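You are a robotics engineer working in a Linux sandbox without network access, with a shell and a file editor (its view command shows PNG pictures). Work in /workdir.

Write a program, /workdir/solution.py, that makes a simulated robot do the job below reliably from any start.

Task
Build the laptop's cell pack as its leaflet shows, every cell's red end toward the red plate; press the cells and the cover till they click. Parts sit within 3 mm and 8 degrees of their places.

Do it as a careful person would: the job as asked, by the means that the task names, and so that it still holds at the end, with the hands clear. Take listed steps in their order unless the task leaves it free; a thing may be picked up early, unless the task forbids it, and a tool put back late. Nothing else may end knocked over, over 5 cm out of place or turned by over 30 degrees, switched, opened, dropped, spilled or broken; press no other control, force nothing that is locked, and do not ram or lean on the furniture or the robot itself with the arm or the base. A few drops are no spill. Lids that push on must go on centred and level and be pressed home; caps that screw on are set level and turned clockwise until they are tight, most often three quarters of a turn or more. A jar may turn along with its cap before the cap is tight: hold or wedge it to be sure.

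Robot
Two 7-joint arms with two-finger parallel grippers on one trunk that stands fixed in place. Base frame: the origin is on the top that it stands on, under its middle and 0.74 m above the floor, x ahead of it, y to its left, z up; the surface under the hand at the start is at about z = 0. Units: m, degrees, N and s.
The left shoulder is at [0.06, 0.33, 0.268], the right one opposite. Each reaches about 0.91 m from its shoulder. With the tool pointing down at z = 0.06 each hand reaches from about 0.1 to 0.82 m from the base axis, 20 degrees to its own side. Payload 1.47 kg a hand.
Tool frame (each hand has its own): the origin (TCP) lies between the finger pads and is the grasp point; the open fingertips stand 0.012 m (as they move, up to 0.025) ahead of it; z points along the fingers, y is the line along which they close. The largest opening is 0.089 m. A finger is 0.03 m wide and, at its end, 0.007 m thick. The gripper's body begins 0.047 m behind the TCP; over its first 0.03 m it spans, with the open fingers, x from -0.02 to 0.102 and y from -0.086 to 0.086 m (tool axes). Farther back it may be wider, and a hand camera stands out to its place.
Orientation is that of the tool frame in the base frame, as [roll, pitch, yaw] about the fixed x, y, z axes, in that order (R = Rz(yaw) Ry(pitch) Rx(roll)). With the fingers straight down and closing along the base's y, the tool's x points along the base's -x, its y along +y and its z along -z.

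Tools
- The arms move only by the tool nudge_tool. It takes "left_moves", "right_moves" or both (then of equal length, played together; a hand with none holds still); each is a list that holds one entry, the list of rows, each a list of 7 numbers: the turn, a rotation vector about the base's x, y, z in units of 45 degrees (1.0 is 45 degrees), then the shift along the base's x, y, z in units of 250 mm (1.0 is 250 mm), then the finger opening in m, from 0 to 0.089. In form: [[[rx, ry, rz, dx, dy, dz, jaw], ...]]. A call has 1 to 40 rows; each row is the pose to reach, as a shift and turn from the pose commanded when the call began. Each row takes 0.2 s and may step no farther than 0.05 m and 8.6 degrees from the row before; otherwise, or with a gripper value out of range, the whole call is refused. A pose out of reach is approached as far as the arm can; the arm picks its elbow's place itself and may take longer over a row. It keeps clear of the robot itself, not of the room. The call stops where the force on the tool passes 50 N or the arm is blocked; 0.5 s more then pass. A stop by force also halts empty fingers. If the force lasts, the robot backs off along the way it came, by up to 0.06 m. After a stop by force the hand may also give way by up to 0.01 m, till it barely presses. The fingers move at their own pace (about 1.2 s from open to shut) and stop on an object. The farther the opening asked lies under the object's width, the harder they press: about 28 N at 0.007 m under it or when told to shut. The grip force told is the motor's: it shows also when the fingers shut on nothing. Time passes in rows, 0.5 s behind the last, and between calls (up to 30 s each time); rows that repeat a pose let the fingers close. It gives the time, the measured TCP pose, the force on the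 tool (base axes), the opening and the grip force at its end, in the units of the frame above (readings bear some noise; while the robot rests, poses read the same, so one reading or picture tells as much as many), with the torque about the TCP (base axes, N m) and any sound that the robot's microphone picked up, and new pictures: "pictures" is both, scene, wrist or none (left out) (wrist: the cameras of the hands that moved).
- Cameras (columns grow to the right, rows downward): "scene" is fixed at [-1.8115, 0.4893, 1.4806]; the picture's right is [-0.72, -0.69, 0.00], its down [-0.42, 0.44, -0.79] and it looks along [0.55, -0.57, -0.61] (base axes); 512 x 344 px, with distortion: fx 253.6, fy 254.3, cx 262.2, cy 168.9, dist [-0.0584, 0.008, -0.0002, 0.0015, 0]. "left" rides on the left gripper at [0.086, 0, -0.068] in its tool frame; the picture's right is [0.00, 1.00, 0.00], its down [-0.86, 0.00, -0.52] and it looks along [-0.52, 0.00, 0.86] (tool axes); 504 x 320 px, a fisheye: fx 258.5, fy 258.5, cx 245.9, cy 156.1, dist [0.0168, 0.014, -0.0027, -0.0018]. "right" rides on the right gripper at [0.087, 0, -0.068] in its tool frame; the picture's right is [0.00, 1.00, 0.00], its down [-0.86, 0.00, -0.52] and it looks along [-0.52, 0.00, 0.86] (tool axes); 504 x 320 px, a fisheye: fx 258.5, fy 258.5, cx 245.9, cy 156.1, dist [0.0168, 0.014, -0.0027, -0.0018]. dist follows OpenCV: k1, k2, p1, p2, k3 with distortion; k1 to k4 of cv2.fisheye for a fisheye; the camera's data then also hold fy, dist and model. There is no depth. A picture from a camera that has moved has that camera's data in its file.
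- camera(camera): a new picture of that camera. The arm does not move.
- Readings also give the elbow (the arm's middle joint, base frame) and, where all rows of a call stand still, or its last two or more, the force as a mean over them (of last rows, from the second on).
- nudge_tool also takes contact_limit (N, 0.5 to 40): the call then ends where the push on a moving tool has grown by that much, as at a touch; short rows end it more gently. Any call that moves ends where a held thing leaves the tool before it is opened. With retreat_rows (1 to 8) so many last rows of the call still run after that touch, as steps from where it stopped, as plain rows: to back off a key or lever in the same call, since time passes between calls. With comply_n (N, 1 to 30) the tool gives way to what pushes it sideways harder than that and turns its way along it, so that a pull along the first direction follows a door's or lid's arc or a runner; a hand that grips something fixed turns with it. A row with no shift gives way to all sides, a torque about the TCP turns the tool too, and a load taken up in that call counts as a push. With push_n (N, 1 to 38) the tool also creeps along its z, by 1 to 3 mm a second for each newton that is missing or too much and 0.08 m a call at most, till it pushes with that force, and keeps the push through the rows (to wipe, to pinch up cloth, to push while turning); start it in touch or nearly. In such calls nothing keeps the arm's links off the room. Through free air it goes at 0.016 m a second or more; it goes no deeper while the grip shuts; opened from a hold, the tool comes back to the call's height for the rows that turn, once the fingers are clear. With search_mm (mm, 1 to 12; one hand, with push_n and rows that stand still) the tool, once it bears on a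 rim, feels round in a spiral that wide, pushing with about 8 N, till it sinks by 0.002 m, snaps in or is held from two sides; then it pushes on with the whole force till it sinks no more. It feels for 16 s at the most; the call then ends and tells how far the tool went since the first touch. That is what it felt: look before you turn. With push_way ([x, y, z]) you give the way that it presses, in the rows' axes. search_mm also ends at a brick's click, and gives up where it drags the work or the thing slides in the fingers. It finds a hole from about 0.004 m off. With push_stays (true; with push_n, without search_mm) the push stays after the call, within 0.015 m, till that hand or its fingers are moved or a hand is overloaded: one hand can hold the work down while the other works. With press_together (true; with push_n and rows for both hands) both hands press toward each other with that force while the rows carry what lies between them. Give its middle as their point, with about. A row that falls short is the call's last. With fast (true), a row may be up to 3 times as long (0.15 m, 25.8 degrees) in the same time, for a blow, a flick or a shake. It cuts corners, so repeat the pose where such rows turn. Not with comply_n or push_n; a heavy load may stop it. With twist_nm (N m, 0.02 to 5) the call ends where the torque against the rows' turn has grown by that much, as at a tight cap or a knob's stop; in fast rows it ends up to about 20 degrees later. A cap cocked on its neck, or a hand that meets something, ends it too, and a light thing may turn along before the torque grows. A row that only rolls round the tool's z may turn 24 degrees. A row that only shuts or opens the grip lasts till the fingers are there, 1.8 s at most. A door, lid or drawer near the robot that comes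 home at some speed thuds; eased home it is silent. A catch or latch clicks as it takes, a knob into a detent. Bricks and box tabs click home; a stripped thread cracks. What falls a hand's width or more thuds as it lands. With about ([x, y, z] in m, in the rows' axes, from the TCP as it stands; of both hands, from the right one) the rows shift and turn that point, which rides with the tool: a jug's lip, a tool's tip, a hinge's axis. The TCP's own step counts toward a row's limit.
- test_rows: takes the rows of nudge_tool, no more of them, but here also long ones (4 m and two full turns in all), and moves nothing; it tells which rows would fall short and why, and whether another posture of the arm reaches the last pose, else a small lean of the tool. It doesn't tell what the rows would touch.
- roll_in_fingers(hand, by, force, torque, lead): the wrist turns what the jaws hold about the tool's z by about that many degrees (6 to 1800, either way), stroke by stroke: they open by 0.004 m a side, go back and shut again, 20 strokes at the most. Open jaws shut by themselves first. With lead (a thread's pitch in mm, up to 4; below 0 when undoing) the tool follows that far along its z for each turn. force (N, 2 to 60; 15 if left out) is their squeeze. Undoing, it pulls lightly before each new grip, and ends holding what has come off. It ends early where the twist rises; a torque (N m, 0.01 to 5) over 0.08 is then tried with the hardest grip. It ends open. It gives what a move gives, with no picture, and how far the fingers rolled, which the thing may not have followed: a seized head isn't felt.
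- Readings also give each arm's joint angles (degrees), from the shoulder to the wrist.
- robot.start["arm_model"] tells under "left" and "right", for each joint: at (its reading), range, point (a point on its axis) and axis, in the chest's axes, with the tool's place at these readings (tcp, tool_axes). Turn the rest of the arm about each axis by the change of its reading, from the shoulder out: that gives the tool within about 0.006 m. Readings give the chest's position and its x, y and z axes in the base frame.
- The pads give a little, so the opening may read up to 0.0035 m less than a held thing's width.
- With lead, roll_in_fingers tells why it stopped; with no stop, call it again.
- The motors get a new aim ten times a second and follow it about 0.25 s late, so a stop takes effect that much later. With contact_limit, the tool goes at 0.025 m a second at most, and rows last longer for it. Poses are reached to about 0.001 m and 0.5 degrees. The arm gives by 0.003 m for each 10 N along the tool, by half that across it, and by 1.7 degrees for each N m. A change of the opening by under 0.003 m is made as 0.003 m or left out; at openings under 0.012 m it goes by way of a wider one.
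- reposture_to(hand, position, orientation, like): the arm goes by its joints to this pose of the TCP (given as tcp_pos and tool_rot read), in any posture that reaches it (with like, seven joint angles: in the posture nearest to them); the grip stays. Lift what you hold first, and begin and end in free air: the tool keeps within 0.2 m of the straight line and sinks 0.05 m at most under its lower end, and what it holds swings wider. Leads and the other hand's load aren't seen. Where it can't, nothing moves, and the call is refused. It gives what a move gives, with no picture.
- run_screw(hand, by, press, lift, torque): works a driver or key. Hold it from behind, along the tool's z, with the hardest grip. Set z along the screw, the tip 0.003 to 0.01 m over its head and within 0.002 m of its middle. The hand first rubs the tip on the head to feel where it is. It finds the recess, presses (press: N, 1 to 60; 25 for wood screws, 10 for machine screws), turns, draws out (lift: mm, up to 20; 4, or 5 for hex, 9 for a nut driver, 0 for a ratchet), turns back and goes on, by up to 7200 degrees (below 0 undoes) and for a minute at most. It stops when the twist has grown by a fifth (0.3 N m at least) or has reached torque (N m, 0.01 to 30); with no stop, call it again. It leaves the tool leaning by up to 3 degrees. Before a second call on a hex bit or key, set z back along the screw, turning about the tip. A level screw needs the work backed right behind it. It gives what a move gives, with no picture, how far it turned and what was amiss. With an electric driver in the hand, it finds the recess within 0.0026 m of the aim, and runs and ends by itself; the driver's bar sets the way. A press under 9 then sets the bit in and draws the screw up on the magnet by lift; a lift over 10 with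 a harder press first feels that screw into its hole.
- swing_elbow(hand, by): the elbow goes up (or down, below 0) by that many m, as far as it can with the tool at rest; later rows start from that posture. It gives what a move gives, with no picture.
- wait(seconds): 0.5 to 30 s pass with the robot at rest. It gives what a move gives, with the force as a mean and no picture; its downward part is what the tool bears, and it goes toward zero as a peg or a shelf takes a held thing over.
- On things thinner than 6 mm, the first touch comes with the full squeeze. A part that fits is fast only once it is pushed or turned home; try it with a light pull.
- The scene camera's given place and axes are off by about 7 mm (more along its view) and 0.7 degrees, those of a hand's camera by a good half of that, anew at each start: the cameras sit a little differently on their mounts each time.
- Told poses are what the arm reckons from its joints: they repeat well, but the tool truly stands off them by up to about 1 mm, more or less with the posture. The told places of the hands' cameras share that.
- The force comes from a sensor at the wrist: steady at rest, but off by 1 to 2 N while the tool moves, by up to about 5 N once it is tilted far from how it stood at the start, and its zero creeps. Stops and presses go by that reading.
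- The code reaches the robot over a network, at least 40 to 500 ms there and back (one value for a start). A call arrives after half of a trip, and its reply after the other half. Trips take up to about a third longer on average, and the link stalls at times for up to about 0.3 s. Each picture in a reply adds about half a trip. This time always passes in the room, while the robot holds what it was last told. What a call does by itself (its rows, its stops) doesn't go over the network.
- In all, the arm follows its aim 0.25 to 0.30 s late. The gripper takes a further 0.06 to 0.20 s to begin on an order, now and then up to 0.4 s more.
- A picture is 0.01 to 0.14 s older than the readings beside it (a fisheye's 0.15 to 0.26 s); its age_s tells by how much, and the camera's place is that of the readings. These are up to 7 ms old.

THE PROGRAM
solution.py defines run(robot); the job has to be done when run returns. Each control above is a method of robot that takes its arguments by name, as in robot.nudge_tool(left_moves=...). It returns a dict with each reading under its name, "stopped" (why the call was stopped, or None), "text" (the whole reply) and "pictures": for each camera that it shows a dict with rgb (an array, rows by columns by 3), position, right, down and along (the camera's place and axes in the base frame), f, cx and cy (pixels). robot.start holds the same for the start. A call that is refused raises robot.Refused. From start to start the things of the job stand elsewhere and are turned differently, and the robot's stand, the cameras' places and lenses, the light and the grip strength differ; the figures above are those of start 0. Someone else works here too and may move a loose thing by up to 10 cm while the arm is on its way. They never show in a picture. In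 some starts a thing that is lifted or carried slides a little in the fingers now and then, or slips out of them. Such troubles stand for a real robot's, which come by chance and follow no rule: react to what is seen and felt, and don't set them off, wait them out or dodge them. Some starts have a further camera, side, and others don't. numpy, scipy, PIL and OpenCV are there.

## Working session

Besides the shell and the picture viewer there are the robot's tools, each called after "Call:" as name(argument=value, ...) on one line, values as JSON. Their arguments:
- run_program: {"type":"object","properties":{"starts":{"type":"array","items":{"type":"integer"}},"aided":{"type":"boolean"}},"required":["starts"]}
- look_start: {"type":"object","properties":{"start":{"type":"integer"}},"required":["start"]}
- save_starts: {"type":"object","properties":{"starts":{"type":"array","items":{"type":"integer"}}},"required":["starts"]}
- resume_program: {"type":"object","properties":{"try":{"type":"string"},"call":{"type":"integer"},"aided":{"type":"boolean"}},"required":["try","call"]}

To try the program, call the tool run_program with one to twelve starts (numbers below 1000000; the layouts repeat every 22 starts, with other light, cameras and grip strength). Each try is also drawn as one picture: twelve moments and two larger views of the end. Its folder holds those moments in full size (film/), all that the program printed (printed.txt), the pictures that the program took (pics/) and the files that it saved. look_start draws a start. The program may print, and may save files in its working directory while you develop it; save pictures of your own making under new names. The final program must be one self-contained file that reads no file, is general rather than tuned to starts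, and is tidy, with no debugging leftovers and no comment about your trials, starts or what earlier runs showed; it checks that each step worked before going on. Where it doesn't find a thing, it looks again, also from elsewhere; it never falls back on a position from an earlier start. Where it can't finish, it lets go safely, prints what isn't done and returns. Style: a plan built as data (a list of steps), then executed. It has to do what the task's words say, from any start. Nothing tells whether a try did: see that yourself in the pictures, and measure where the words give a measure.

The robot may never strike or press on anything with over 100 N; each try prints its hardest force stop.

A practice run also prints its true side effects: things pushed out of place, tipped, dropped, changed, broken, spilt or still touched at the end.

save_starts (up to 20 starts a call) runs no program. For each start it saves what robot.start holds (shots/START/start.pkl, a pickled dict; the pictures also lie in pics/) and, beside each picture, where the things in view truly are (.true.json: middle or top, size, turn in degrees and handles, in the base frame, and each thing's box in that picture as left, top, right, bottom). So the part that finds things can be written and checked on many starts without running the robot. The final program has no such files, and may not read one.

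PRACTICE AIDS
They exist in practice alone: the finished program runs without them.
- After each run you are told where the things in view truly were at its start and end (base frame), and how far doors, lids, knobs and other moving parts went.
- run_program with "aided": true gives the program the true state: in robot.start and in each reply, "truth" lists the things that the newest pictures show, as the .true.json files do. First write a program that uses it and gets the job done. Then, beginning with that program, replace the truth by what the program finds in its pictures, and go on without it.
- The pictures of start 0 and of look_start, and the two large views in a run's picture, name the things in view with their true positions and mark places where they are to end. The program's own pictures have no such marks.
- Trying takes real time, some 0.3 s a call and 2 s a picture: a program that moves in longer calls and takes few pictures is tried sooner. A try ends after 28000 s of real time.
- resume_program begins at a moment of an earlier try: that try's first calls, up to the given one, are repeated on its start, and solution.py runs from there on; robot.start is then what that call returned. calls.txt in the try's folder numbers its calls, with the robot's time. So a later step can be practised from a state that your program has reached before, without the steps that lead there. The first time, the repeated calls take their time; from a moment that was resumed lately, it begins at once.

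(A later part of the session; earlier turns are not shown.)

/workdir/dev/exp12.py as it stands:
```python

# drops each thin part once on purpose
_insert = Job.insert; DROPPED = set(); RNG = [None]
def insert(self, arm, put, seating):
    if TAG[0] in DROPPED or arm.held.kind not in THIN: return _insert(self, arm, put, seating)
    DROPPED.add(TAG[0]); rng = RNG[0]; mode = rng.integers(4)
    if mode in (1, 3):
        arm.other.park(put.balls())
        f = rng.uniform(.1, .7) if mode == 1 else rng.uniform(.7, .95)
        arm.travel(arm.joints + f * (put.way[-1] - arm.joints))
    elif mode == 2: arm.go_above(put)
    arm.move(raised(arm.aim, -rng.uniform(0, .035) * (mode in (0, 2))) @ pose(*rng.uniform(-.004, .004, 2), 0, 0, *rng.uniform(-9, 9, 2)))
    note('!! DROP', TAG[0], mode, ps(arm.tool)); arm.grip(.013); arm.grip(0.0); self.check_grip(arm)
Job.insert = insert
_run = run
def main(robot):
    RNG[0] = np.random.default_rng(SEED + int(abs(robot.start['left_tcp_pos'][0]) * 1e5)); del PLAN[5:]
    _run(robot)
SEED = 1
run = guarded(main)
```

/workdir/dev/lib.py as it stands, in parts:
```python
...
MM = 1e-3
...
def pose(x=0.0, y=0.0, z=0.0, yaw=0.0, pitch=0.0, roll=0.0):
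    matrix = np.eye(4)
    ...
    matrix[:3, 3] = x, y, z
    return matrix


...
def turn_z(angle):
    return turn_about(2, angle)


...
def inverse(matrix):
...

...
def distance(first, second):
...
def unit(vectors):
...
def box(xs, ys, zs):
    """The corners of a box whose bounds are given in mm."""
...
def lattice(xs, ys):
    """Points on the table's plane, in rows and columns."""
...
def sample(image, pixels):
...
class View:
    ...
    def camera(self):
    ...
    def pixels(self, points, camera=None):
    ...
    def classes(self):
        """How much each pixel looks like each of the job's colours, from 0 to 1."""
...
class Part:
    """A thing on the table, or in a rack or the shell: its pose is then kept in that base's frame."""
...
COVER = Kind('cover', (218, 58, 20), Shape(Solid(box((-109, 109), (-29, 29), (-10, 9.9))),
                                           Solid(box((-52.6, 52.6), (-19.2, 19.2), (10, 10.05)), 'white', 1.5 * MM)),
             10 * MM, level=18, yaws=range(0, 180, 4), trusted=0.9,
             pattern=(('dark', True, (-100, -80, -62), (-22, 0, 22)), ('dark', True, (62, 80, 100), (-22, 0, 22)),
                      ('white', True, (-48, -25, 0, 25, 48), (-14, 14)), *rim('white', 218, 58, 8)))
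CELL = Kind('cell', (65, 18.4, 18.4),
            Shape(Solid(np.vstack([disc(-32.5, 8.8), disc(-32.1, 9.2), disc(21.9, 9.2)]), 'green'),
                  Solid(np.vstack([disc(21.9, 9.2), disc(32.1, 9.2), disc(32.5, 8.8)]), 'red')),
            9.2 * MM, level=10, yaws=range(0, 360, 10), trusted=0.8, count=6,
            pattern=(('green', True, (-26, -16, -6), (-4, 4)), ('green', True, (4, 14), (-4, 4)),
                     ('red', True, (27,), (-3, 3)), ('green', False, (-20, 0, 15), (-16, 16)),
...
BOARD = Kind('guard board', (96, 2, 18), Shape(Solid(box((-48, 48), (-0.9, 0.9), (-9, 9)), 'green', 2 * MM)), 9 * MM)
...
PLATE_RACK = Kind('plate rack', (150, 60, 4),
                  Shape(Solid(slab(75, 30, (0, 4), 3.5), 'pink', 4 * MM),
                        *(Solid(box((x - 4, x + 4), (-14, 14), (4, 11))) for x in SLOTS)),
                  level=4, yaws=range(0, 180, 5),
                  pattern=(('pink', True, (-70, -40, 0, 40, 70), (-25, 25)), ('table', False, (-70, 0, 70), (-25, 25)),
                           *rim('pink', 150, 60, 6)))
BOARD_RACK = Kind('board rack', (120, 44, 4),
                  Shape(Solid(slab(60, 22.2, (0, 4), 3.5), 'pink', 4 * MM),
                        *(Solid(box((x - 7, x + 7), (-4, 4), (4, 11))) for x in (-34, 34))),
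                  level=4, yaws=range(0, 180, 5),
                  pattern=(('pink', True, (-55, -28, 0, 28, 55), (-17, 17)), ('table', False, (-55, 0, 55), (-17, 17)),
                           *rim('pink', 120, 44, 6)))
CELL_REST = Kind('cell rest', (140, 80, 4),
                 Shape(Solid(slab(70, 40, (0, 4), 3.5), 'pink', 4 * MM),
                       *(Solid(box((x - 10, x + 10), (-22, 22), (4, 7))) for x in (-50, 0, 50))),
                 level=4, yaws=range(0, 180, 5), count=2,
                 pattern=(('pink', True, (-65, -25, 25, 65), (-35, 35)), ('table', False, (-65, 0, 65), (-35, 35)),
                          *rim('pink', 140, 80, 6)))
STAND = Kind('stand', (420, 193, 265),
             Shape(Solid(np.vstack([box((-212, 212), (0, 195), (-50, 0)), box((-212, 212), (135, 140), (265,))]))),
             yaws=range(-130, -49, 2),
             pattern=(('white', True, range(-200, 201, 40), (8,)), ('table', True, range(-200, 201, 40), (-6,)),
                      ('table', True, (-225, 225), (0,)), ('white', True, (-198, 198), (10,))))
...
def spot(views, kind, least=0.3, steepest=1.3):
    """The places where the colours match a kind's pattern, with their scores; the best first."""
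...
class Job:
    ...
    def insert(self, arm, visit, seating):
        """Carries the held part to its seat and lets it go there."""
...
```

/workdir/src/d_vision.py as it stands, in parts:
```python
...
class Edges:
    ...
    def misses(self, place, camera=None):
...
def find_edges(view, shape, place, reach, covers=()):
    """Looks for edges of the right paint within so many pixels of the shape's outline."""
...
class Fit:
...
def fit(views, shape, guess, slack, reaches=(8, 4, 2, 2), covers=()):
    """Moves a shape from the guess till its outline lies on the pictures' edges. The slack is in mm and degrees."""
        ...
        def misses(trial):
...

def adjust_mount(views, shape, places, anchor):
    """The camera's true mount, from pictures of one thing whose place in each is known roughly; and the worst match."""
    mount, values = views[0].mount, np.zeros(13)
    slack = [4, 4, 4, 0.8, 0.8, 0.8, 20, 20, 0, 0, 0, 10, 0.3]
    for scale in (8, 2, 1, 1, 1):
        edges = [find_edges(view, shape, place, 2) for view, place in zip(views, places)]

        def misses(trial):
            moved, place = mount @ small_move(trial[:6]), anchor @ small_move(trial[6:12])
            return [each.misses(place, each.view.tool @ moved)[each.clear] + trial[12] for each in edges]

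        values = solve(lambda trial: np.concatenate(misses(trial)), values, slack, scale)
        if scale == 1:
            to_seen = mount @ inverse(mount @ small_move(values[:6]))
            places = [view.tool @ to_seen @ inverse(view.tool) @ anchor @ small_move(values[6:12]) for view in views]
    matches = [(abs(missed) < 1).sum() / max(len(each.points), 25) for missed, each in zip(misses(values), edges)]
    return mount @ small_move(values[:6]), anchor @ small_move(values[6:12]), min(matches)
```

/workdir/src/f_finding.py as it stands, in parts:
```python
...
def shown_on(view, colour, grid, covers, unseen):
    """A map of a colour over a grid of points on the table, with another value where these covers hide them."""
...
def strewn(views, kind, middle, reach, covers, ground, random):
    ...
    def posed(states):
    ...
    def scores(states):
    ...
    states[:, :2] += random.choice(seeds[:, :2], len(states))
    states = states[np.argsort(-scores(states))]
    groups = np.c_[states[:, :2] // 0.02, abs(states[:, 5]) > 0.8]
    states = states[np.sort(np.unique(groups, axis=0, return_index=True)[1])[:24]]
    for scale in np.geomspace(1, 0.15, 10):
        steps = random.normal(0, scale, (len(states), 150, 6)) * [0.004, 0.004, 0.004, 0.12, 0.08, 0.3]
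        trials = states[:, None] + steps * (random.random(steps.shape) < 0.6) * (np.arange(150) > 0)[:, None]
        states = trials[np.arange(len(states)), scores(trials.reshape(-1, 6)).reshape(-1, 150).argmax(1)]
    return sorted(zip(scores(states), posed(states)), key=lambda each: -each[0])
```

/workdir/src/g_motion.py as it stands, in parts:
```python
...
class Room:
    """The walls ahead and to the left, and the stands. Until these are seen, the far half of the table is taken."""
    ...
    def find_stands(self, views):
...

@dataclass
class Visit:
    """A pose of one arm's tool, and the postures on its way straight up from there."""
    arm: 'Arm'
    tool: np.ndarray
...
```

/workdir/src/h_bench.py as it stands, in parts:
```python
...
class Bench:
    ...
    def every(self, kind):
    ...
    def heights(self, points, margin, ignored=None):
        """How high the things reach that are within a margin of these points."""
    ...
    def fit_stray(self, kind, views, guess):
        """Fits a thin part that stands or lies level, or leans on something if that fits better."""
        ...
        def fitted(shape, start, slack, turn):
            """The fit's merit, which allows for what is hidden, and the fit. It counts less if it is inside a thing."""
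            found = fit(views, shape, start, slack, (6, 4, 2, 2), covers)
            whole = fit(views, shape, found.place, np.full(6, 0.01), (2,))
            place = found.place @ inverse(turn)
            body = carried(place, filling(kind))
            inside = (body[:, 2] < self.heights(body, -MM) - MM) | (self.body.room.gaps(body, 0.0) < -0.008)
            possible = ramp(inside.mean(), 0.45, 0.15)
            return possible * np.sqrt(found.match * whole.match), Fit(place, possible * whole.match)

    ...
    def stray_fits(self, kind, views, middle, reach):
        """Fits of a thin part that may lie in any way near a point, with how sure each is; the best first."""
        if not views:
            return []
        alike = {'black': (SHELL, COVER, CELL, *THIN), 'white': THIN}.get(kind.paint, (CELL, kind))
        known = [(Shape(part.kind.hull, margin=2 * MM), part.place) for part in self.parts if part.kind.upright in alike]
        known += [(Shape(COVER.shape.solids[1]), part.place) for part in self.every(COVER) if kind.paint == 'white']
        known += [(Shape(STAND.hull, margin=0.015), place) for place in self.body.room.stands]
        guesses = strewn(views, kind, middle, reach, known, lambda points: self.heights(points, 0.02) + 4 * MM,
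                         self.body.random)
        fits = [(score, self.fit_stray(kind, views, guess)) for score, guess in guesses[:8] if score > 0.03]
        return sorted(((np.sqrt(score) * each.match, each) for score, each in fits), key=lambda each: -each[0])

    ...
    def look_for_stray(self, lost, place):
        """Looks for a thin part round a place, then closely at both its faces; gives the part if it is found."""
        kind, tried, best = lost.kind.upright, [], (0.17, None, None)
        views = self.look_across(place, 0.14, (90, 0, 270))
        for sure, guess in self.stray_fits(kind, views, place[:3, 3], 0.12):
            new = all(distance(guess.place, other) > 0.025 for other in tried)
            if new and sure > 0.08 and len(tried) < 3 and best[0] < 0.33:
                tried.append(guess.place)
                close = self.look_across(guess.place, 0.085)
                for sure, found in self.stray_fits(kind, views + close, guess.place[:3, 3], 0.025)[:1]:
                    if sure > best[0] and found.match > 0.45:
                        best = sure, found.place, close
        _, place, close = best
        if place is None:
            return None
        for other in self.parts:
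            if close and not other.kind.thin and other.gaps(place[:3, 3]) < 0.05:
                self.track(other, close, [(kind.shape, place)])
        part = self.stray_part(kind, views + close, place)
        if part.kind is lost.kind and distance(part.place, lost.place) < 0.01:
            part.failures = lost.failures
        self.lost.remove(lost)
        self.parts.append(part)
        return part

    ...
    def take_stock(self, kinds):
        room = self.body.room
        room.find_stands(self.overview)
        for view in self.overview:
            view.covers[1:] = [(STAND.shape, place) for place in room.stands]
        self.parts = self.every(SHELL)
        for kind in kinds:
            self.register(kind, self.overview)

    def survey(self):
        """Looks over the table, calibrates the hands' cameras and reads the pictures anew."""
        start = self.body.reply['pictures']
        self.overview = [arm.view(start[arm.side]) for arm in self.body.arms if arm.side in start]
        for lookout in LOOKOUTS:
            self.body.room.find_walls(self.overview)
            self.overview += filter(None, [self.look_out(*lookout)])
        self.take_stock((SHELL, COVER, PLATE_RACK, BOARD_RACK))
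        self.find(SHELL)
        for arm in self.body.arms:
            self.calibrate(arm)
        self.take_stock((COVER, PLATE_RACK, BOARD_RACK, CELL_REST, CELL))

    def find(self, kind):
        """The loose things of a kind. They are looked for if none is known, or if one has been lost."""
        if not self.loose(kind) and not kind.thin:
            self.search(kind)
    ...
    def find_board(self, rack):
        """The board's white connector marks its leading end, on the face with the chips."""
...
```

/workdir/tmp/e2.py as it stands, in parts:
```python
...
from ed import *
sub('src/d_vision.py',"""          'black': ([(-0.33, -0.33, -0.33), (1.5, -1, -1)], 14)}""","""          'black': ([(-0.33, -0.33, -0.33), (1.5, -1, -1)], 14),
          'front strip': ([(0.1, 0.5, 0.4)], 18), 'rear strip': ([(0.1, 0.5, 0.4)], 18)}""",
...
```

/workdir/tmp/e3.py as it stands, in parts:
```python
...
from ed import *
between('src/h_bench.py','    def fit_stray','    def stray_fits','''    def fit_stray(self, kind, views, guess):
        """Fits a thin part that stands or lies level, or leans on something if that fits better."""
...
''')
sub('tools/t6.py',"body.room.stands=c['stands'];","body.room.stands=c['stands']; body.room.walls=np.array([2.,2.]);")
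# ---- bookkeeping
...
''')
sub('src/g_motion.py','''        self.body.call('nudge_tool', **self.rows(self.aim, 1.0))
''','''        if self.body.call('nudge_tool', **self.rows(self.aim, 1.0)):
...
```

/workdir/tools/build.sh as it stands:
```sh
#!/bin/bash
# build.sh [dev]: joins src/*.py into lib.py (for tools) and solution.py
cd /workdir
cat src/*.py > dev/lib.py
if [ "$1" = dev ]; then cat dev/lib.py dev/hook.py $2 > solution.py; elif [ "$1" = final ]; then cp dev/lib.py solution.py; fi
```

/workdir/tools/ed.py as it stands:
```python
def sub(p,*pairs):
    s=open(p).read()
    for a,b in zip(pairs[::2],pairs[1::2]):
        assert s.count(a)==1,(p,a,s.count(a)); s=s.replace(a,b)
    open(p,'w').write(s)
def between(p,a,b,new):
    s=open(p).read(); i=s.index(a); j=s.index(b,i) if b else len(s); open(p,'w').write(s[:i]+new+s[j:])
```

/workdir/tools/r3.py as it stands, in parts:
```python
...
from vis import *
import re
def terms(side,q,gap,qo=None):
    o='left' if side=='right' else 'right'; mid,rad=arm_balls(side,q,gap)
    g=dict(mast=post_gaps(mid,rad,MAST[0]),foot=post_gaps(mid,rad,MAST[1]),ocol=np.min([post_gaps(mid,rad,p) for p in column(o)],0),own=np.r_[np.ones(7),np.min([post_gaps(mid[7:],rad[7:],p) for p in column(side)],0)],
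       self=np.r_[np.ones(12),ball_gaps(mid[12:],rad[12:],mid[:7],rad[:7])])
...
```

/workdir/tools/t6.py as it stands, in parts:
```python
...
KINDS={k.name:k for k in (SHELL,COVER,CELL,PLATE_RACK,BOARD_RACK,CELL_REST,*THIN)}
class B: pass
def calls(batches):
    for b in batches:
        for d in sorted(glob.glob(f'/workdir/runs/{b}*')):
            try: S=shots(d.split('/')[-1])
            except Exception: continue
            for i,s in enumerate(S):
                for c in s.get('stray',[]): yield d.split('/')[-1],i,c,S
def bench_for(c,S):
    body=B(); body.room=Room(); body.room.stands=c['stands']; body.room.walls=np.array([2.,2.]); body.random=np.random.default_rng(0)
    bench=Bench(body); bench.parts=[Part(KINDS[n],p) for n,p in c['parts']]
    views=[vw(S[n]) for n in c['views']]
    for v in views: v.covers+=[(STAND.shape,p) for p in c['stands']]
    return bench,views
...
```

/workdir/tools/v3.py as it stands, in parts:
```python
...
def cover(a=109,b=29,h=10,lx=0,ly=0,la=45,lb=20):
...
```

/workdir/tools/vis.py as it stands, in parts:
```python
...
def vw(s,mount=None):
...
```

View /workdir/tmp/m.png

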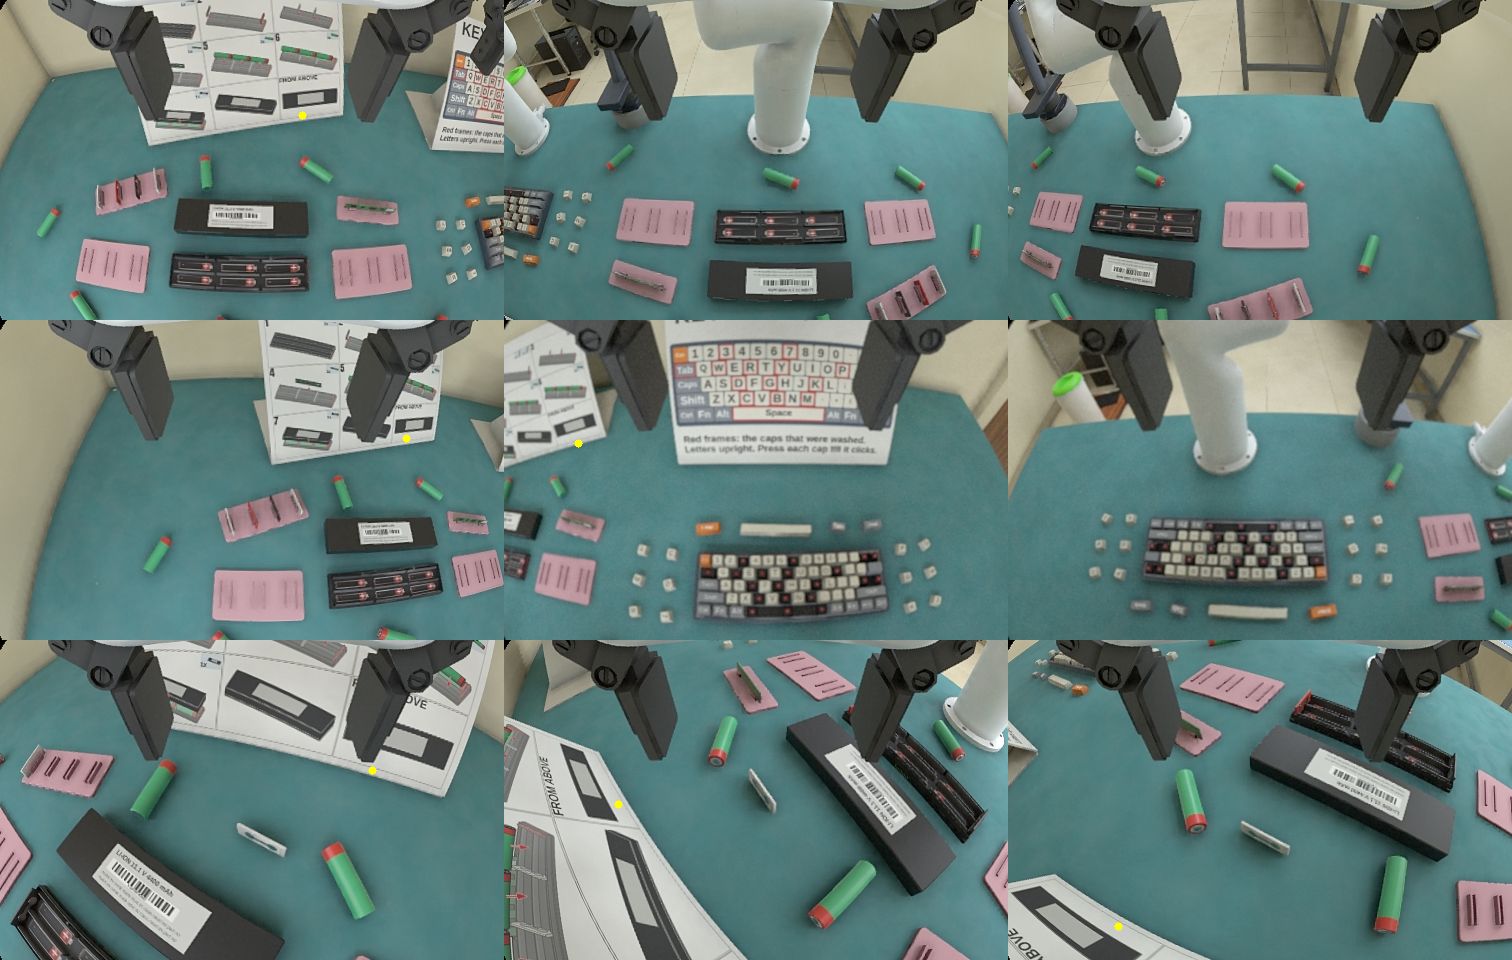

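```bash
cd /workdir && for d in runs/030_* runs/031_* runs/034_* runs/037_*; do echo "$(basename $d) $(grep '   room ' $d/log.txt | sed 's/   room//; s/ 0.0|/|/g' | tr '\n' ' ' | cut -c1-200)"; done; grep -n 'stands' tmp/src_v1/*.py | cut -c1-170
```

```text
030_start1  [0.78 0.63] ['(504.0 -657.0|-90.0)', '(534.0 -78.0|-86.0)'] 
030_start11  [0.78 0.58] ['(540.0 -192.0|-80.0)', '(498.0 -702.0|-90.0)'] 
030_start12  [0.77 0.58] ['(486.0 -699.0|-90.0)', '(408.0 42.0|-90.0)'] 
030_start2  [0.79 0.98] ['(507.0 -315.0|-90.0)', '(543.0 252.0|-86.0)'] 
030_start6  [0.78 0.98] ['(498.0 -309.0|-90.0)', '(522.0 414.0|-94.0)'] 
030_start9  [0.78 0.57] ['(519.0 -54.0|-72.0)', '(498.0 -696.0|-90.0)'] 
031_start14  [0.77 0.58] ['(546.0 -147.0|-80.0)', '(498.0 -702.0|-90.0)']  [0.77 0.58] [] 
031_start15  [0.78 0.68] ['(507.0 -615.0|-90.0)', '(501.0 105.0|-90.0)']  [0.78 0.68] ['(501.0 -597.0|-90.0)'] 
031_start16  [0.77 0.67] ['(525.0 141.0|-94.0)', '(495.0 -606.0|-90.0)']  [0.77 0.67] [] 
031_start24  [0.78 0.97] ['(507.0 -306.0|-90.0)', '(540.0 258.0|-86.0)']  [0.78 0.97] ['(534.0 264.0|-86.0)'] 
031_start28  [0.78 0.97] ['(501.0 -303.0|-90.0)', '(531.0 417.0|-94.0)']  [0.78 0.97] ['(522.0 411.0|-94.0)'] 
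031_start34  [0.79 0.59] ['(411.0 45.0|-90.0)', '(501.0 -702.0|-90.0)']  [0.79 0.59] [] 
034_start18  [0.78 0.97] ['(504.0 -303.0|-90.0)', '(546.0 318.0|-78.0)']  [0.78 0.97] [] 
034_start19  [0.77 0.52] ['(537.0 -21.0|-94.0)', '(501.0 -756.0|-90.0)']  [0.77 0.52] [] 
034_start20  [0.78 0.58] ['(543.0 -111.0|-94.0)', '(501.0 -702.0|-90.0)']  [0.78 0.58] ['(537.0 -96.0|-94.0)'] 
034_start21  [0.77 0.58] ['(528.0 36.0|-88.0)', '(498.0 -699.0|-90.0)']  [0.77 0.58] [] 
037_start18  [0.78 0.97] ['(504.0 -303.0|-90.0)', '(546.0 318.0|-78.0)']  [0.78 0.97] [] 
037_start19  [0.77 0.52] ['(537.0 -21.0|-94.0)', '(501.0 -753.0|-90.0)']  [0.77 0.52] [] 
037_start20  [0.78 0.58] ['(543.0 -111.0|-94.0)', '(501.0 -702.0|-90.0)']  [0.78 0.58] ['(537.0 -96.0|-94.0)'] 
037_start21  [0.77 0.58] ['(528.0 36.0|-88.0)', '(498.0 -699.0|-90.0)']  [0.77 0.58] [] 
tmp/src_v1/d_vision.py:6:# For each paint: the mix of red, green and blue in which it stands out, and the least step that counts as an edge.
tmp/src_v1/g_motion.py:11:    """The posts that an arm stands on: x, y, top and radius."""
tmp/src_v1/g_motion.py:22:    """The walls ahead and to the left, and the stands. Until these are seen, the far half of the table is taken."""
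tmp/src_v1/g_motion.py:26:        self.stands = None
tmp/src_v1/g_motion.py:30:        if self.stands is None:
tmp/src_v1/g_motion.py:32:        gaps += [STAND.hull.gaps(carried(inverse(place), middles)) - 0.006 for place in self.stands or ()]
tmp/src_v1/g_motion.py:36:        """The table stands in a corner: the walls are where it ends."""
tmp/src_v1/g_motion.py:42:    def find_stands(self, views):
tmp/src_v1/g_motion.py:43:        self.stands = []
tmp/src_v1/g_motion.py:45:            if all(distance(place, other) > 0.39 for other in self.stands) and place[0, 3] > 0.3:
tmp/src_v1/g_motion.py:46:                self.stands.append(place)
tmp/src_v1/g_motion.py:343:        covers = [(hand_shape(self.gap), self.tool)] + [(STAND.shape, place) for place in self.body.room.stands or ()]
tmp/src_v1/h_bench.py:225:        room.find_stands(self.overview)
tmp/src_v1/h_bench.py:227:            view.covers[1:] = [(STAND.shape, place) for place in room.stands]
tmp/src_v1/i_job.py:425:        """Takes a step further from where it stands; tells whether it is done."""
```

```bash
cd /workdir && cat > tmp/e4.py <<'E'
import sys; sys.path.insert(0,'tools')
from ed import *
between('src/g_motion.py','    def find_stands','\n\n@dataclass\nclass Visit','''    def find_stands(self, views):
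        """Finds the stands, and notes in the pictures what they hide."""
        found = []
        for view in views:
            del view.covers[1:]
        for _, place in spot(views, STAND, 0.25, 2.0):
            if all(distance(place, other) > 0.39 for other in found) and place[0, 3] > 0.3:
                found.append(place)
        self.stands = max(found, self.stands or [], key=len)
        for view in views:
            view.covers += [(STAND.shape, place) for place in self.stands]
''')
sub('src/h_bench.py','''        room = self.body.room
        room.find_stands(self.overview)
        for view in self.overview:
            view.covers[1:] = [(STAND.shape, place) for place in room.stands]
''','''        self.body.room.find_stands(self.overview)
''','''            whole = fit(views, shape, found.place, np.full(6, 0.01), (2,))
            place = found.place @ inverse(turn)
''','''            whole, place = agreement(views, shape, found.place), found.place @ inverse(turn)
''',"np.sqrt(found.match * whole.match), Fit(place, possible * whole.match)","np.sqrt(found.match * whole), Fit(place, possible * whole)")
sub('src/d_vision.py','''def adjust_mount(''','''def agreement(views, shape, place):
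    """The share of a shape's outline that lies on the pictures' edges."""
    edges = [find_edges(view, shape, place, 2) for view in views]
    on = np.concatenate([each.clear & (abs(each.misses(place)) < 1.0) for each in edges])
    return on.sum() / max(len(on), 25)


def adjust_mount(''')
sub('tools/t6.py',"    body=B(); body.room=Room();","    import re\n    c['stands']=STANDS[id(S)]\n    body=B(); body.room=Room();",
"            for i,s in enumerate(S):\n","            import re\n            STANDS[id(S)]=[pose(float(x)/1e3,float(y)/1e3,0,float(a)) for x,y,a in re.findall(r'\\((\\S+) (\\S+) \\S+\\|(\\S+?)\\)',[l for l in open(d+'/log.txt') if '   room ' in l][0])]\n            for i,s in enumerate(S):\n","class B: pass","class B: pass\nSTANDS={}")
E
python3 tmp/e4.py && tools/build.sh && cd tools && (python3 t6.py 034 '' close > ../tmp/a.txt & python3 t6.py 037 '' close > ../tmp/b.txt; wait); cat ../tmp/a.txt ../tmp/b.txt > ../tmp/t6_new.txt; python3 t6s.py ../tmp/t6_new.txt;  (python3 t6.py 034 '' far > ../tmp/a.txt & python3 t6.py 037 '' far > ../tmp/b.txt; wait); cat ../tmp/a.txt ../tmp/b.txt > ../tmp/t6_far.txt; echo FAR; grep -c . ../tmp/t6_far.txt; grep 'MISS\|NOTF\|GOOD 0.[01]' ../tmp/t6_far.txt | head -30
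```

```text
169 fine of 186
034 18 47 red p -  bad 0.49 m0.90
034 18 80 black z9 t0 GOOD 0.27 m0.75 e1.9 t0
034 18 143 white z4 t75 GOOD 0.22 m0.64 e0.1 t90
034 18 154 white z4 t75 GOOD 0.28 m0.82 e1.5 t90
034 18 176 white z2 t90 GOOD 0.41 m0.78 e10.1 t69
034 19 51 black z9 t0 GOOD 0.21 m0.65 e1.1 t0 NOTFIRST bad 0.25 m0.52
034 19 102 guard z14 t0 GOOD 0.20 m0.68 e1.6 t0
034 19 218 guard z9 t0 GOOD 0.32 m0.55 e2.0 t0
034 21 51 black z9 t0 GOOD 0.21 m0.61 e0.6 t0
037 19 53 black -  bad 0.13 m0.26
037 19 55 black -  bad 0.14 m0.35
037 19 90 black -  bad 0.15 m0.35
037 20 70 black -  bad 0.36 m0.80
037 21 224 guard -  bad 0.13 m0.35
037 21 226 guard -  bad 0.15 m0.35
037 21 234 guard -  bad 0.13 m0.35
037 21 236 guard -  bad 0.14 m0.35
Still running in the background as job /tmp/bash_jobs.1000/ca71c9f6485a (pid 8736).
```

```bash
sed -n '/^FAR/,$p' /tmp/bash_jobs.1000/ca71c9f6485a/stdout; cd /workdir; grep black tmp/t6_far.txt | cut -c1-80 | head -30; sed -i 's/^SEED = .*/SEED = 2/' dev/exp12.py; tools/build.sh dev dev/exp12.py
```

```text
FAR
179
034 18 78 black z9 t0 MISSED bad 0.16 m0.32
034 18 130 white z2 t90 GOOD 0.80 m0.99 e1.7 t90 NOTFIRST 
034 18 141 white z4 t75 MISSED 
034 18 163 white z4 t72 MISSED 
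034 19 49 black z9 t0 MISSED bad 0.26 m0.57
034 19 100 guard z14 t0 GOOD 0.15 m0.62 e1.2 t0 
034 21 49 black z9 t0 MISSED bad 0.25 m0.35
037 18 65 black z9 t0 MISSED bad 0.19 m0.40
037 19 84 black z9 t21 MISSED bad 0.31 m0.40
037 21 49 black z9 t0 MISSED bad 0.26 m0.39
037 21 77 black z9 t0 MISSED bad 0.25 m0.32
037 21 83 black z9 t0 MISSED bad 0.29 m0.40
034 18 57 black z2 t90 GOOD 0.89 m0.93 e1.2 t90 bad 0.19 m0.30
034 18 64 black z2 t90 GOOD 0.88 m0.94 e0.9 t90 
034 18 71 black z2 t90 GOOD 0.94 m0.94 e1.4 t90 
034 18 78 black z9 t0 MISSED bad 0.16 m0.32
034 19 49 black z9 t0 MISSED bad 0.26 m0.57
034 21 49 black z9 t0 MISSED bad 0.25 m0.35
037 18 51 black z2 t90 GOOD 0.85 m0.85 e0.6 t90 bad 0.23 m0.36
037 18 58 black z2 t90 GOOD 0.98 m0.97 e0.7 t90 
037 18 65 black z9 t0 MISSED bad 0.19 m0.40
037 19 49 black z8 t24 GOOD 0.26 m0.51 e1.6 t22 bad 0.26 m0.35
037 19 59 black z8 t24 GOOD 0.36 m0.60 e1.9 t23 bad 0.17 m0.37
037 19 84 black z9 t21 MISSED bad 0.31 m0.40
037 20 42 black z2 t90 GOOD 0.84 m0.88 e0.7 t90 bad 0.29 m0.40
037 20 47 black z2 t90 GOOD 0.91 m0.84 e0.9 t90 bad 0.19 m0.26
037 20 54 black z2 t90 GOOD 0.89 m0.97 e1.0 t90 bad 0.19 m0.32
037 20 61 black z2 t90 GOOD 1.07 m0.98 e0.9 t90 
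037 20 68 black -  bad 0.33 m0.77
037 21 49 black z9 t0 MISSED bad 0.26 m0.39
037 21 77 black z9 t0 MISSED bad 0.25 m0.32
037 21 83 black z9 t0 MISSED bad 0.29 m0.40
```

```bash
cd /workdir && cat > tmp/e5.py <<'E'
import sys; sys.path.insert(0,'tools')
from ed import *
between('src/f_finding.py','def colour_gains','    def posed(states)','''def colour_cue(view, kind, grid, covers):
    """Where a picture has a thin part's colour, and a function that scores poses of the part by how much of that they
    cover. What is hidden, or lies in a patch too wide for the part, counts next to nothing."""
    colour = 'pale' if kind.paint == 'white' else kind.paint
    gains = shown_on(view, colour, grid, covers, 0.27) - 0.3
    patches = gains > 0 if colour == 'black' else sample(view.classes[colour], view.pixels(grid)) > 0.3
    wide = cv2.morphologyEx(np.uint8(patches), cv2.MORPH_OPEN, np.ones((20, 20), np.uint8))
    gains[cv2.dilate(wide, np.ones((5, 5), np.uint8)) > 0] = gains[[0, -1]] = gains[:, [0, -1]] = -0.03
    gains = cv2.GaussianBlur(gains, (0, 0), 0.6)
    along = np.linspace(-0.45, 0.45, 9) * kind.size[0]
    border = np.vstack([box(along, [0], (-7, 7)), box(along[[0, -1]], [0], (-2.5, 2.5))])

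    def score(cells, facing):
        return np.sqrt(facing @ (kind.size[1] / np.array(kind.size))) * sample(gains, cells(border)).mean(1)

    return gains > 0.2, score


def strip_cue(view, kind, grid, covers):
    """The like for the black plate by its strip, which is lighter than the plate all round it."""
    dim = shown_on(view, 'dim', grid, [], 0.5)
    rims = np.vstack([box((-20, -11, 0, 11, 20), [0], (-7, 7)), box((-19, 19), [0], [0]), box([0], [0], (-4.5, 4.5))])
    discs = np.vstack([box((-13, -9.2, 9.2, 13), [0], (-1.8, 1.8)), box((-3, 3), [0], [0])])

    def score(cells, facing):
        contrast = np.sort(sample(dim, cells(rims)))[:, :3].mean(1) - np.sort(sample(dim, cells(discs)))[:, -3:].mean(1)
        return facing[:, 1] * np.maximum(contrast, -0.05)

    return cv2.morphologyEx(dim, cv2.MORPH_BLACKHAT, np.ones((9, 9), np.uint8)) > 0.35, score


def strewn(views, kind, cue, middle, reach, covers, ground, random):
    """Poses near a point in which a thin part, standing or not, suits a cue in all pictures, with their scores; the
    best first. The covers are the things of like colour; the ground tells how high the part may lie at any points."""
    pitch, size = 1.5 * MM, np.array(kind.size) * MM
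    grid = lattice(*(np.arange(each - reach - 0.05, each + reach + 0.05, pitch) for each in middle[:2]))
    eyes = [view.camera[:3, 3] for view in views]
    hints, scorers = zip(*(cue(view, kind, grid, covers) for view in views))
    seeds = np.vstack([grid[hint] + (eye - grid[hint]) * 9 * MM / eye[2] for eye, hint in zip(eyes, hints)])
    seeds = seeds[(abs(seeds - middle)[:, :2] < reach).all(1)]
    if not len(seeds):
        return []

''')
between('src/f_finding.py','    def scores(states)','    states = random.uniform','''    def scores(states):
        places, total = posed(states), 0
        axes, middles = places[:, :3, :3], places[:, :3, 3]
        for eye, score in zip(eyes, scorers):
            def cells(probes):
                points = middles[:, None] + probes @ axes.transpose(0, 2, 1)
                behind = eye + (points - eye) * eye[2] / (eye[2] - points[..., 2:])
                return (behind - grid[0, 0])[..., 1::-1] / pitch

            total += score(cells, abs(np.einsum('ni,nij->nj', unit(eye - middles), axes)))
        return total / len(views)

''')
between('src/h_bench.py','        guesses = strewn(views','        return sorted(((np.sqrt','''        guesses = [guess for cue in (colour_cue, strip_cue)[:1 + (kind.paint == 'black')]
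                   for guess in strewn(views, kind, cue, middle, reach, known,
                                       lambda points: self.heights(points, 0.02) + 4 * MM, self.body.random)[:6]]
        fits = [(score, self.fit_stray(kind, views, guess)) for score, guess in guesses if score > 0.03]
''')
E
python3 tmp/e5.py && tools/build.sh && cd tools && (python3 t6.py 034,037 black far > ../tmp/a.txt & python3 t6.py 034,037 black close > ../tmp/b.txt; wait); paste ../tmp/a.txt ../tmp/b.txt | sed 's/black //g' | cut -c1-150
```

```text
034 18 57 z2 t90 GOOD 0.72 m0.93 e1.2 t90 bad 0.04 m0.19	034 18 59 z2 t90 GOOD 0.67 m0.87 e0.8 t90 
034 18 64 z2 t90 GOOD 0.75 m0.94 e0.9 t90 	034 18 66 z2 t90 GOOD 0.72 m0.92 e1.3 t90 
034 18 71 z2 t90 GOOD 0.73 m0.94 e1.4 t90 	034 18 73 z2 t90 GOOD 0.71 m0.90 e0.9 t90 
034 18 78 z9 t0 GOOD 0.39 m0.75 e1.3 t0 	034 18 80 z9 t0 GOOD 0.37 m0.75 e1.9 t0 
034 19 49 z9 t0 GOOD 0.27 m0.60 e0.9 t0 bad 0.05 m0.21	034 19 51 z9 t0 GOOD 0.27 m0.65 e1.1 t0 bad 0.13 m0.53
034 21 49 z9 t0 GOOD 0.30 m0.66 e1.0 t0 bad 0.22 m0.45	034 21 51 z9 t0 GOOD 0.28 m0.61 e0.6 t0 
037 18 51 z2 t90 GOOD 0.66 m0.85 e0.6 t90 bad 0.04 m0.23	037 18 53 z2 t90 GOOD 0.54 m0.77 e0.7 t90 
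037 18 58 z2 t90 GOOD 0.77 m0.97 e0.7 t90 	037 18 60 z2 t90 GOOD 0.69 m0.88 e0.6 t90 
037 18 65 z9 t0 GOOD 0.44 m0.81 e0.6 t0 	037 18 67 z9 t0 GOOD 0.40 m0.76 e0.4 t0 
037 19 49 z8 t24 GOOD 0.15 m0.32 e1.8 t0 bad 0.14 m0.35	037 19 51 -  bad 0.07 m0.31
037 19 59 z8 t24 GOOD 0.26 m0.59 e1.9 t23 bad 0.10 m0.33	037 19 53 -  bad 0.08 m0.30
037 19 84 z9 t21 MISSED bad 0.13 m0.44	037 19 55 -  bad 0.11 m0.35
037 20 42 z2 t90 GOOD 0.64 m0.88 e0.7 t90 bad 0.08 m0.39	037 19 61 z8 t24 GOOD 0.30 m0.56 e1.6 t27 
037 20 47 z2 t90 GOOD 0.75 m0.84 e0.9 t90 	037 19 86 -  bad 0.05 m0.25
037 20 54 z2 t90 GOOD 0.76 m0.97 e1.0 t90 	037 19 88 -  
037 20 61 z2 t90 GOOD 0.89 m0.98 e0.9 t90 	037 19 90 -  bad 0.11 m0.43
037 20 68 -  bad 0.44 m0.77	037 20 44 z2 t90 GOOD 0.62 m0.82 e0.8 t90 
037 21 49 z9 t0 MISSED bad 0.29 m0.47	037 20 49 z2 t90 GOOD 0.66 m0.78 e1.0 t90 
037 21 77 z9 t0 GOOD 0.36 m0.78 e1.0 t0 bad 0.09 m0.33	037 20 56 z2 t90 GOOD 0.73 m0.92 e0.9 t90 
037 21 83 z9 t0 GOOD 0.38 m0.79 e1.4 t0 bad 0.09 m0.37	037 20 63 z2 t90 GOOD 0.79 m0.92 e0.9 t90 
	037 20 70 -  bad 0.44 m0.80
	037 21 51 -  bad 0.14 m0.25
	037 21 79 z9 t0 GOOD 0.36 m0.78 e1.3 t0 
	037 21 85 z9 t0 GOOD 0.37 m0.78 e1.2 t0 
```

```bash
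cd /workdir && cat > tmp/e6.py <<'E'
import sys; sys.path.insert(0,'tools')
from ed import *
sub('src/h_bench.py','''        self.take_stock((COVER, PLATE_RACK, BOARD_RACK, CELL_REST, CELL))
''','''        self.take_stock((COVER, PLATE_RACK, BOARD_RACK, CELL_REST, CELL))
        for rack in self.every(BOARD_RACK):
            with suppress(Trouble):
                self.find_board(rack)
''')
E
python3 tmp/e6.py && tools/build.sh && cd tools && python3 t7.py 037_start19:84 037_start21:49 037_start19:49
```

```text
(no output)
```

View /workdir/tmp/m.png

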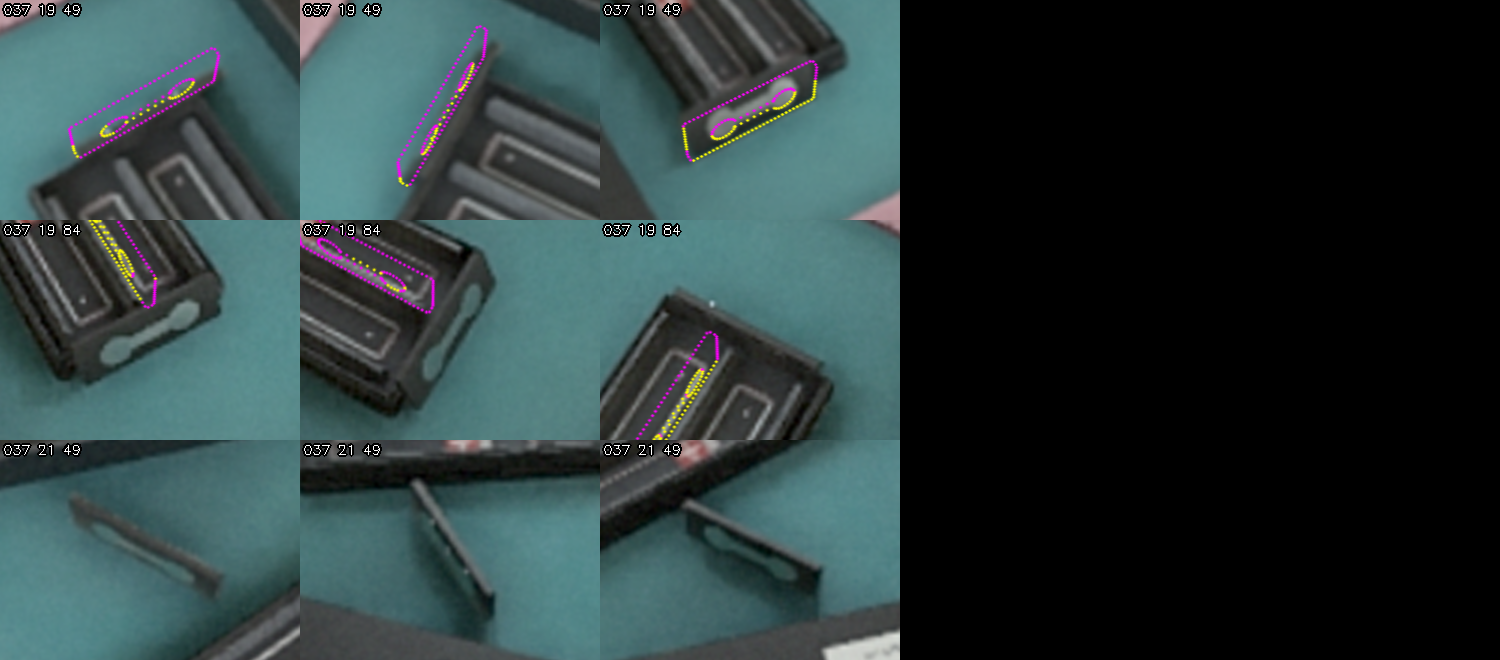

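```bash
cd /workdir && cat > tmp/e7.py <<'E'
import sys; sys.path.insert(0,'tools')
from ed import *
between('src/f_finding.py','    states = random.uniform','    return sorted(zip(scores','''    states = random.uniform([-0.004, -0.004, -0.02, -1.6, -0.1, -1.6], [0.004, 0.004, 0.022, 1.6, 0.1, 1.6], (20000, 6))
    along = turn_z(states[:, 3])[:, :2, 0] * random.uniform(-0.012, 0.012, (len(states), 1))
    states[:, :2] += random.choice(seeds[:, :2], len(states)) + along
    for kept, scale in zip((600, 300, 120, 60, 30, 24, 24, 24, 24), np.geomspace(1.2, 0.15, 9)):
        states = states[np.argsort(-scores(states))]
        groups = np.c_[states[:, :2] // (0.1 / np.sqrt(kept)), abs(states[:, 5]) > 0.8]
        states, count = states[np.sort(np.unique(groups, axis=0, return_index=True)[1])[:kept]], 25 + 2400 // kept
        steps = random.normal(0, scale, (len(states), count, 6)) * [0.004, 0.004, 0.004, 0.12, 0.08, 0.3]
        trials = states[:, None] + steps * (random.random(steps.shape) < 0.6) * (np.arange(count) > 0)[:, None]
        states = trials[np.arange(len(states)), scores(trials.reshape(-1, 6)).reshape(-1, count).argmax(1)]
''')
sub('src/f_finding.py',"    return cv2.morphologyEx(dim, cv2.MORPH_BLACKHAT, np.ones((9, 9), np.uint8)) > 0.35, score",
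"    holes = cv2.morphologyEx(dim, cv2.MORPH_BLACKHAT, np.ones((9, 9), np.uint8))\n    return cv2.morphologyEx(holes, cv2.MORPH_OPEN, np.ones((3, 3), np.uint8)) > 0.25, score")
sub('tools/t6.py',"    views=[vw(","    if not bench.every(BOARD) and c['kind']!='guard board': bench.parts+=[Part(BOARD,pose(z=.014),r) for r in bench.every(BOARD_RACK)]\n    views=[vw(")
E
python3 tmp/e7.py && tools/build.sh && cd tools && (time python3 t6.py 034,037 black far > ../tmp/a.txt & python3 t6.py 034,037 black close > ../tmp/b.txt; wait); paste ../tmp/a.txt ../tmp/b.txt | sed 's/black //g' | cut -c1-150 | grep -v 'z2 t90 GOOD.*z2 t90 GOOD'
```

```text
034 18 78 z9 t0 GOOD 0.38 m0.75 e1.3 t0 bad 0.08 m0.26	034 18 80 z9 t0 GOOD 0.37 m0.75 e1.9 t0 
034 19 49 z9 t0 GOOD 0.27 m0.59 e0.9 t0 bad 0.18 m0.52	034 19 51 z9 t0 GOOD 0.26 m0.65 e1.1 t0 bad 0.16 m0.52
034 21 49 z9 t0 GOOD 0.30 m0.66 e1.0 t0 bad 0.16 m0.45	034 21 51 z9 t0 GOOD 0.27 m0.61 e0.6 t0 
037 18 65 z9 t0 GOOD 0.44 m0.81 e0.6 t0 bad 0.15 m0.51	037 18 67 z9 t0 GOOD 0.39 m0.76 e0.4 t0 
037 19 49 z8 t24 GOOD 0.25 m0.51 e1.6 t22 bad 0.14 m0.34	037 19 51 -  bad 0.06 m0.27
037 19 59 z8 t24 GOOD 0.27 m0.59 e1.9 t23 bad 0.11 m0.37	037 19 53 -  bad 0.07 m0.33
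037 19 84 z9 t21 GOOD 0.14 m0.42 e8.4 t90 NOTFIRST bad 0.15 m0.38	037 19 55 -  bad 0.11 m0.35
037 20 42 z2 t90 GOOD 0.64 m0.88 e0.7 t90 bad 0.13 m0.36	037 19 61 z8 t24 GOOD 0.30 m0.56 e1.6 t27 
037 20 47 z2 t90 GOOD 0.74 m0.84 e0.9 t90 bad 0.05 m0.26	037 19 86 -  bad 0.03 m0.17
037 20 54 z2 t90 GOOD 0.76 m0.97 e1.0 t90 bad 0.11 m0.37	037 19 88 -  bad 0.06 m0.34
037 20 61 z2 t90 GOOD 0.89 m0.98 e0.9 t90 bad 0.09 m0.42	037 19 90 -  bad 0.11 m0.43
037 20 68 -  bad 0.44 m0.77	037 20 44 z2 t90 GOOD 0.62 m0.82 e0.8 t90 bad 0.02 m0.08
037 21 49 z9 t0 GOOD 0.32 m0.70 e1.2 t0 bad 0.16 m0.43	037 20 49 z2 t90 GOOD 0.66 m0.78 e1.0 t90 
037 21 77 z9 t0 GOOD 0.36 m0.78 e1.0 t0 bad 0.14 m0.44	037 20 56 z2 t90 GOOD 0.73 m0.92 e0.9 t90 
037 21 83 z9 t0 GOOD 0.38 m0.79 e1.4 t0 bad 0.13 m0.43	037 20 63 z2 t90 GOOD 0.79 m0.92 e0.9 t90 
	037 20 70 -  bad 0.44 m0.80
	037 21 51 -  bad 0.06 m0.24
	037 21 79 z9 t0 GOOD 0.36 m0.78 e1.3 t0 bad 0.04 m0.14
	037 21 85 z9 t0 GOOD 0.37 m0.78 e1.2 t0 bad 0.05 m0.24
real	1m40.286s
user	1m45.410s
sys	0m1.544s
```

```bash
cd /workdir && cat > tmp/e8.py <<'E'
import sys; sys.path.insert(0,'tools')
from ed import *
sub('src/h_bench.py',"np.sqrt(score) * each.match, each)","np.sqrt(score) * each.match ** 2, each)",
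"(0.17, None, None)","(0.11, None, None)","sure > 0.08 and len(tried) < 3 and best[0] < 0.33","sure > 0.035 and len(tried) < 3 and best[0] < 0.22")
E
python3 tmp/e8.py && tools/build.sh dev dev/exp12.py && python3 -c "import solution" && rm -f log.txt
```

```text
(no output)
```

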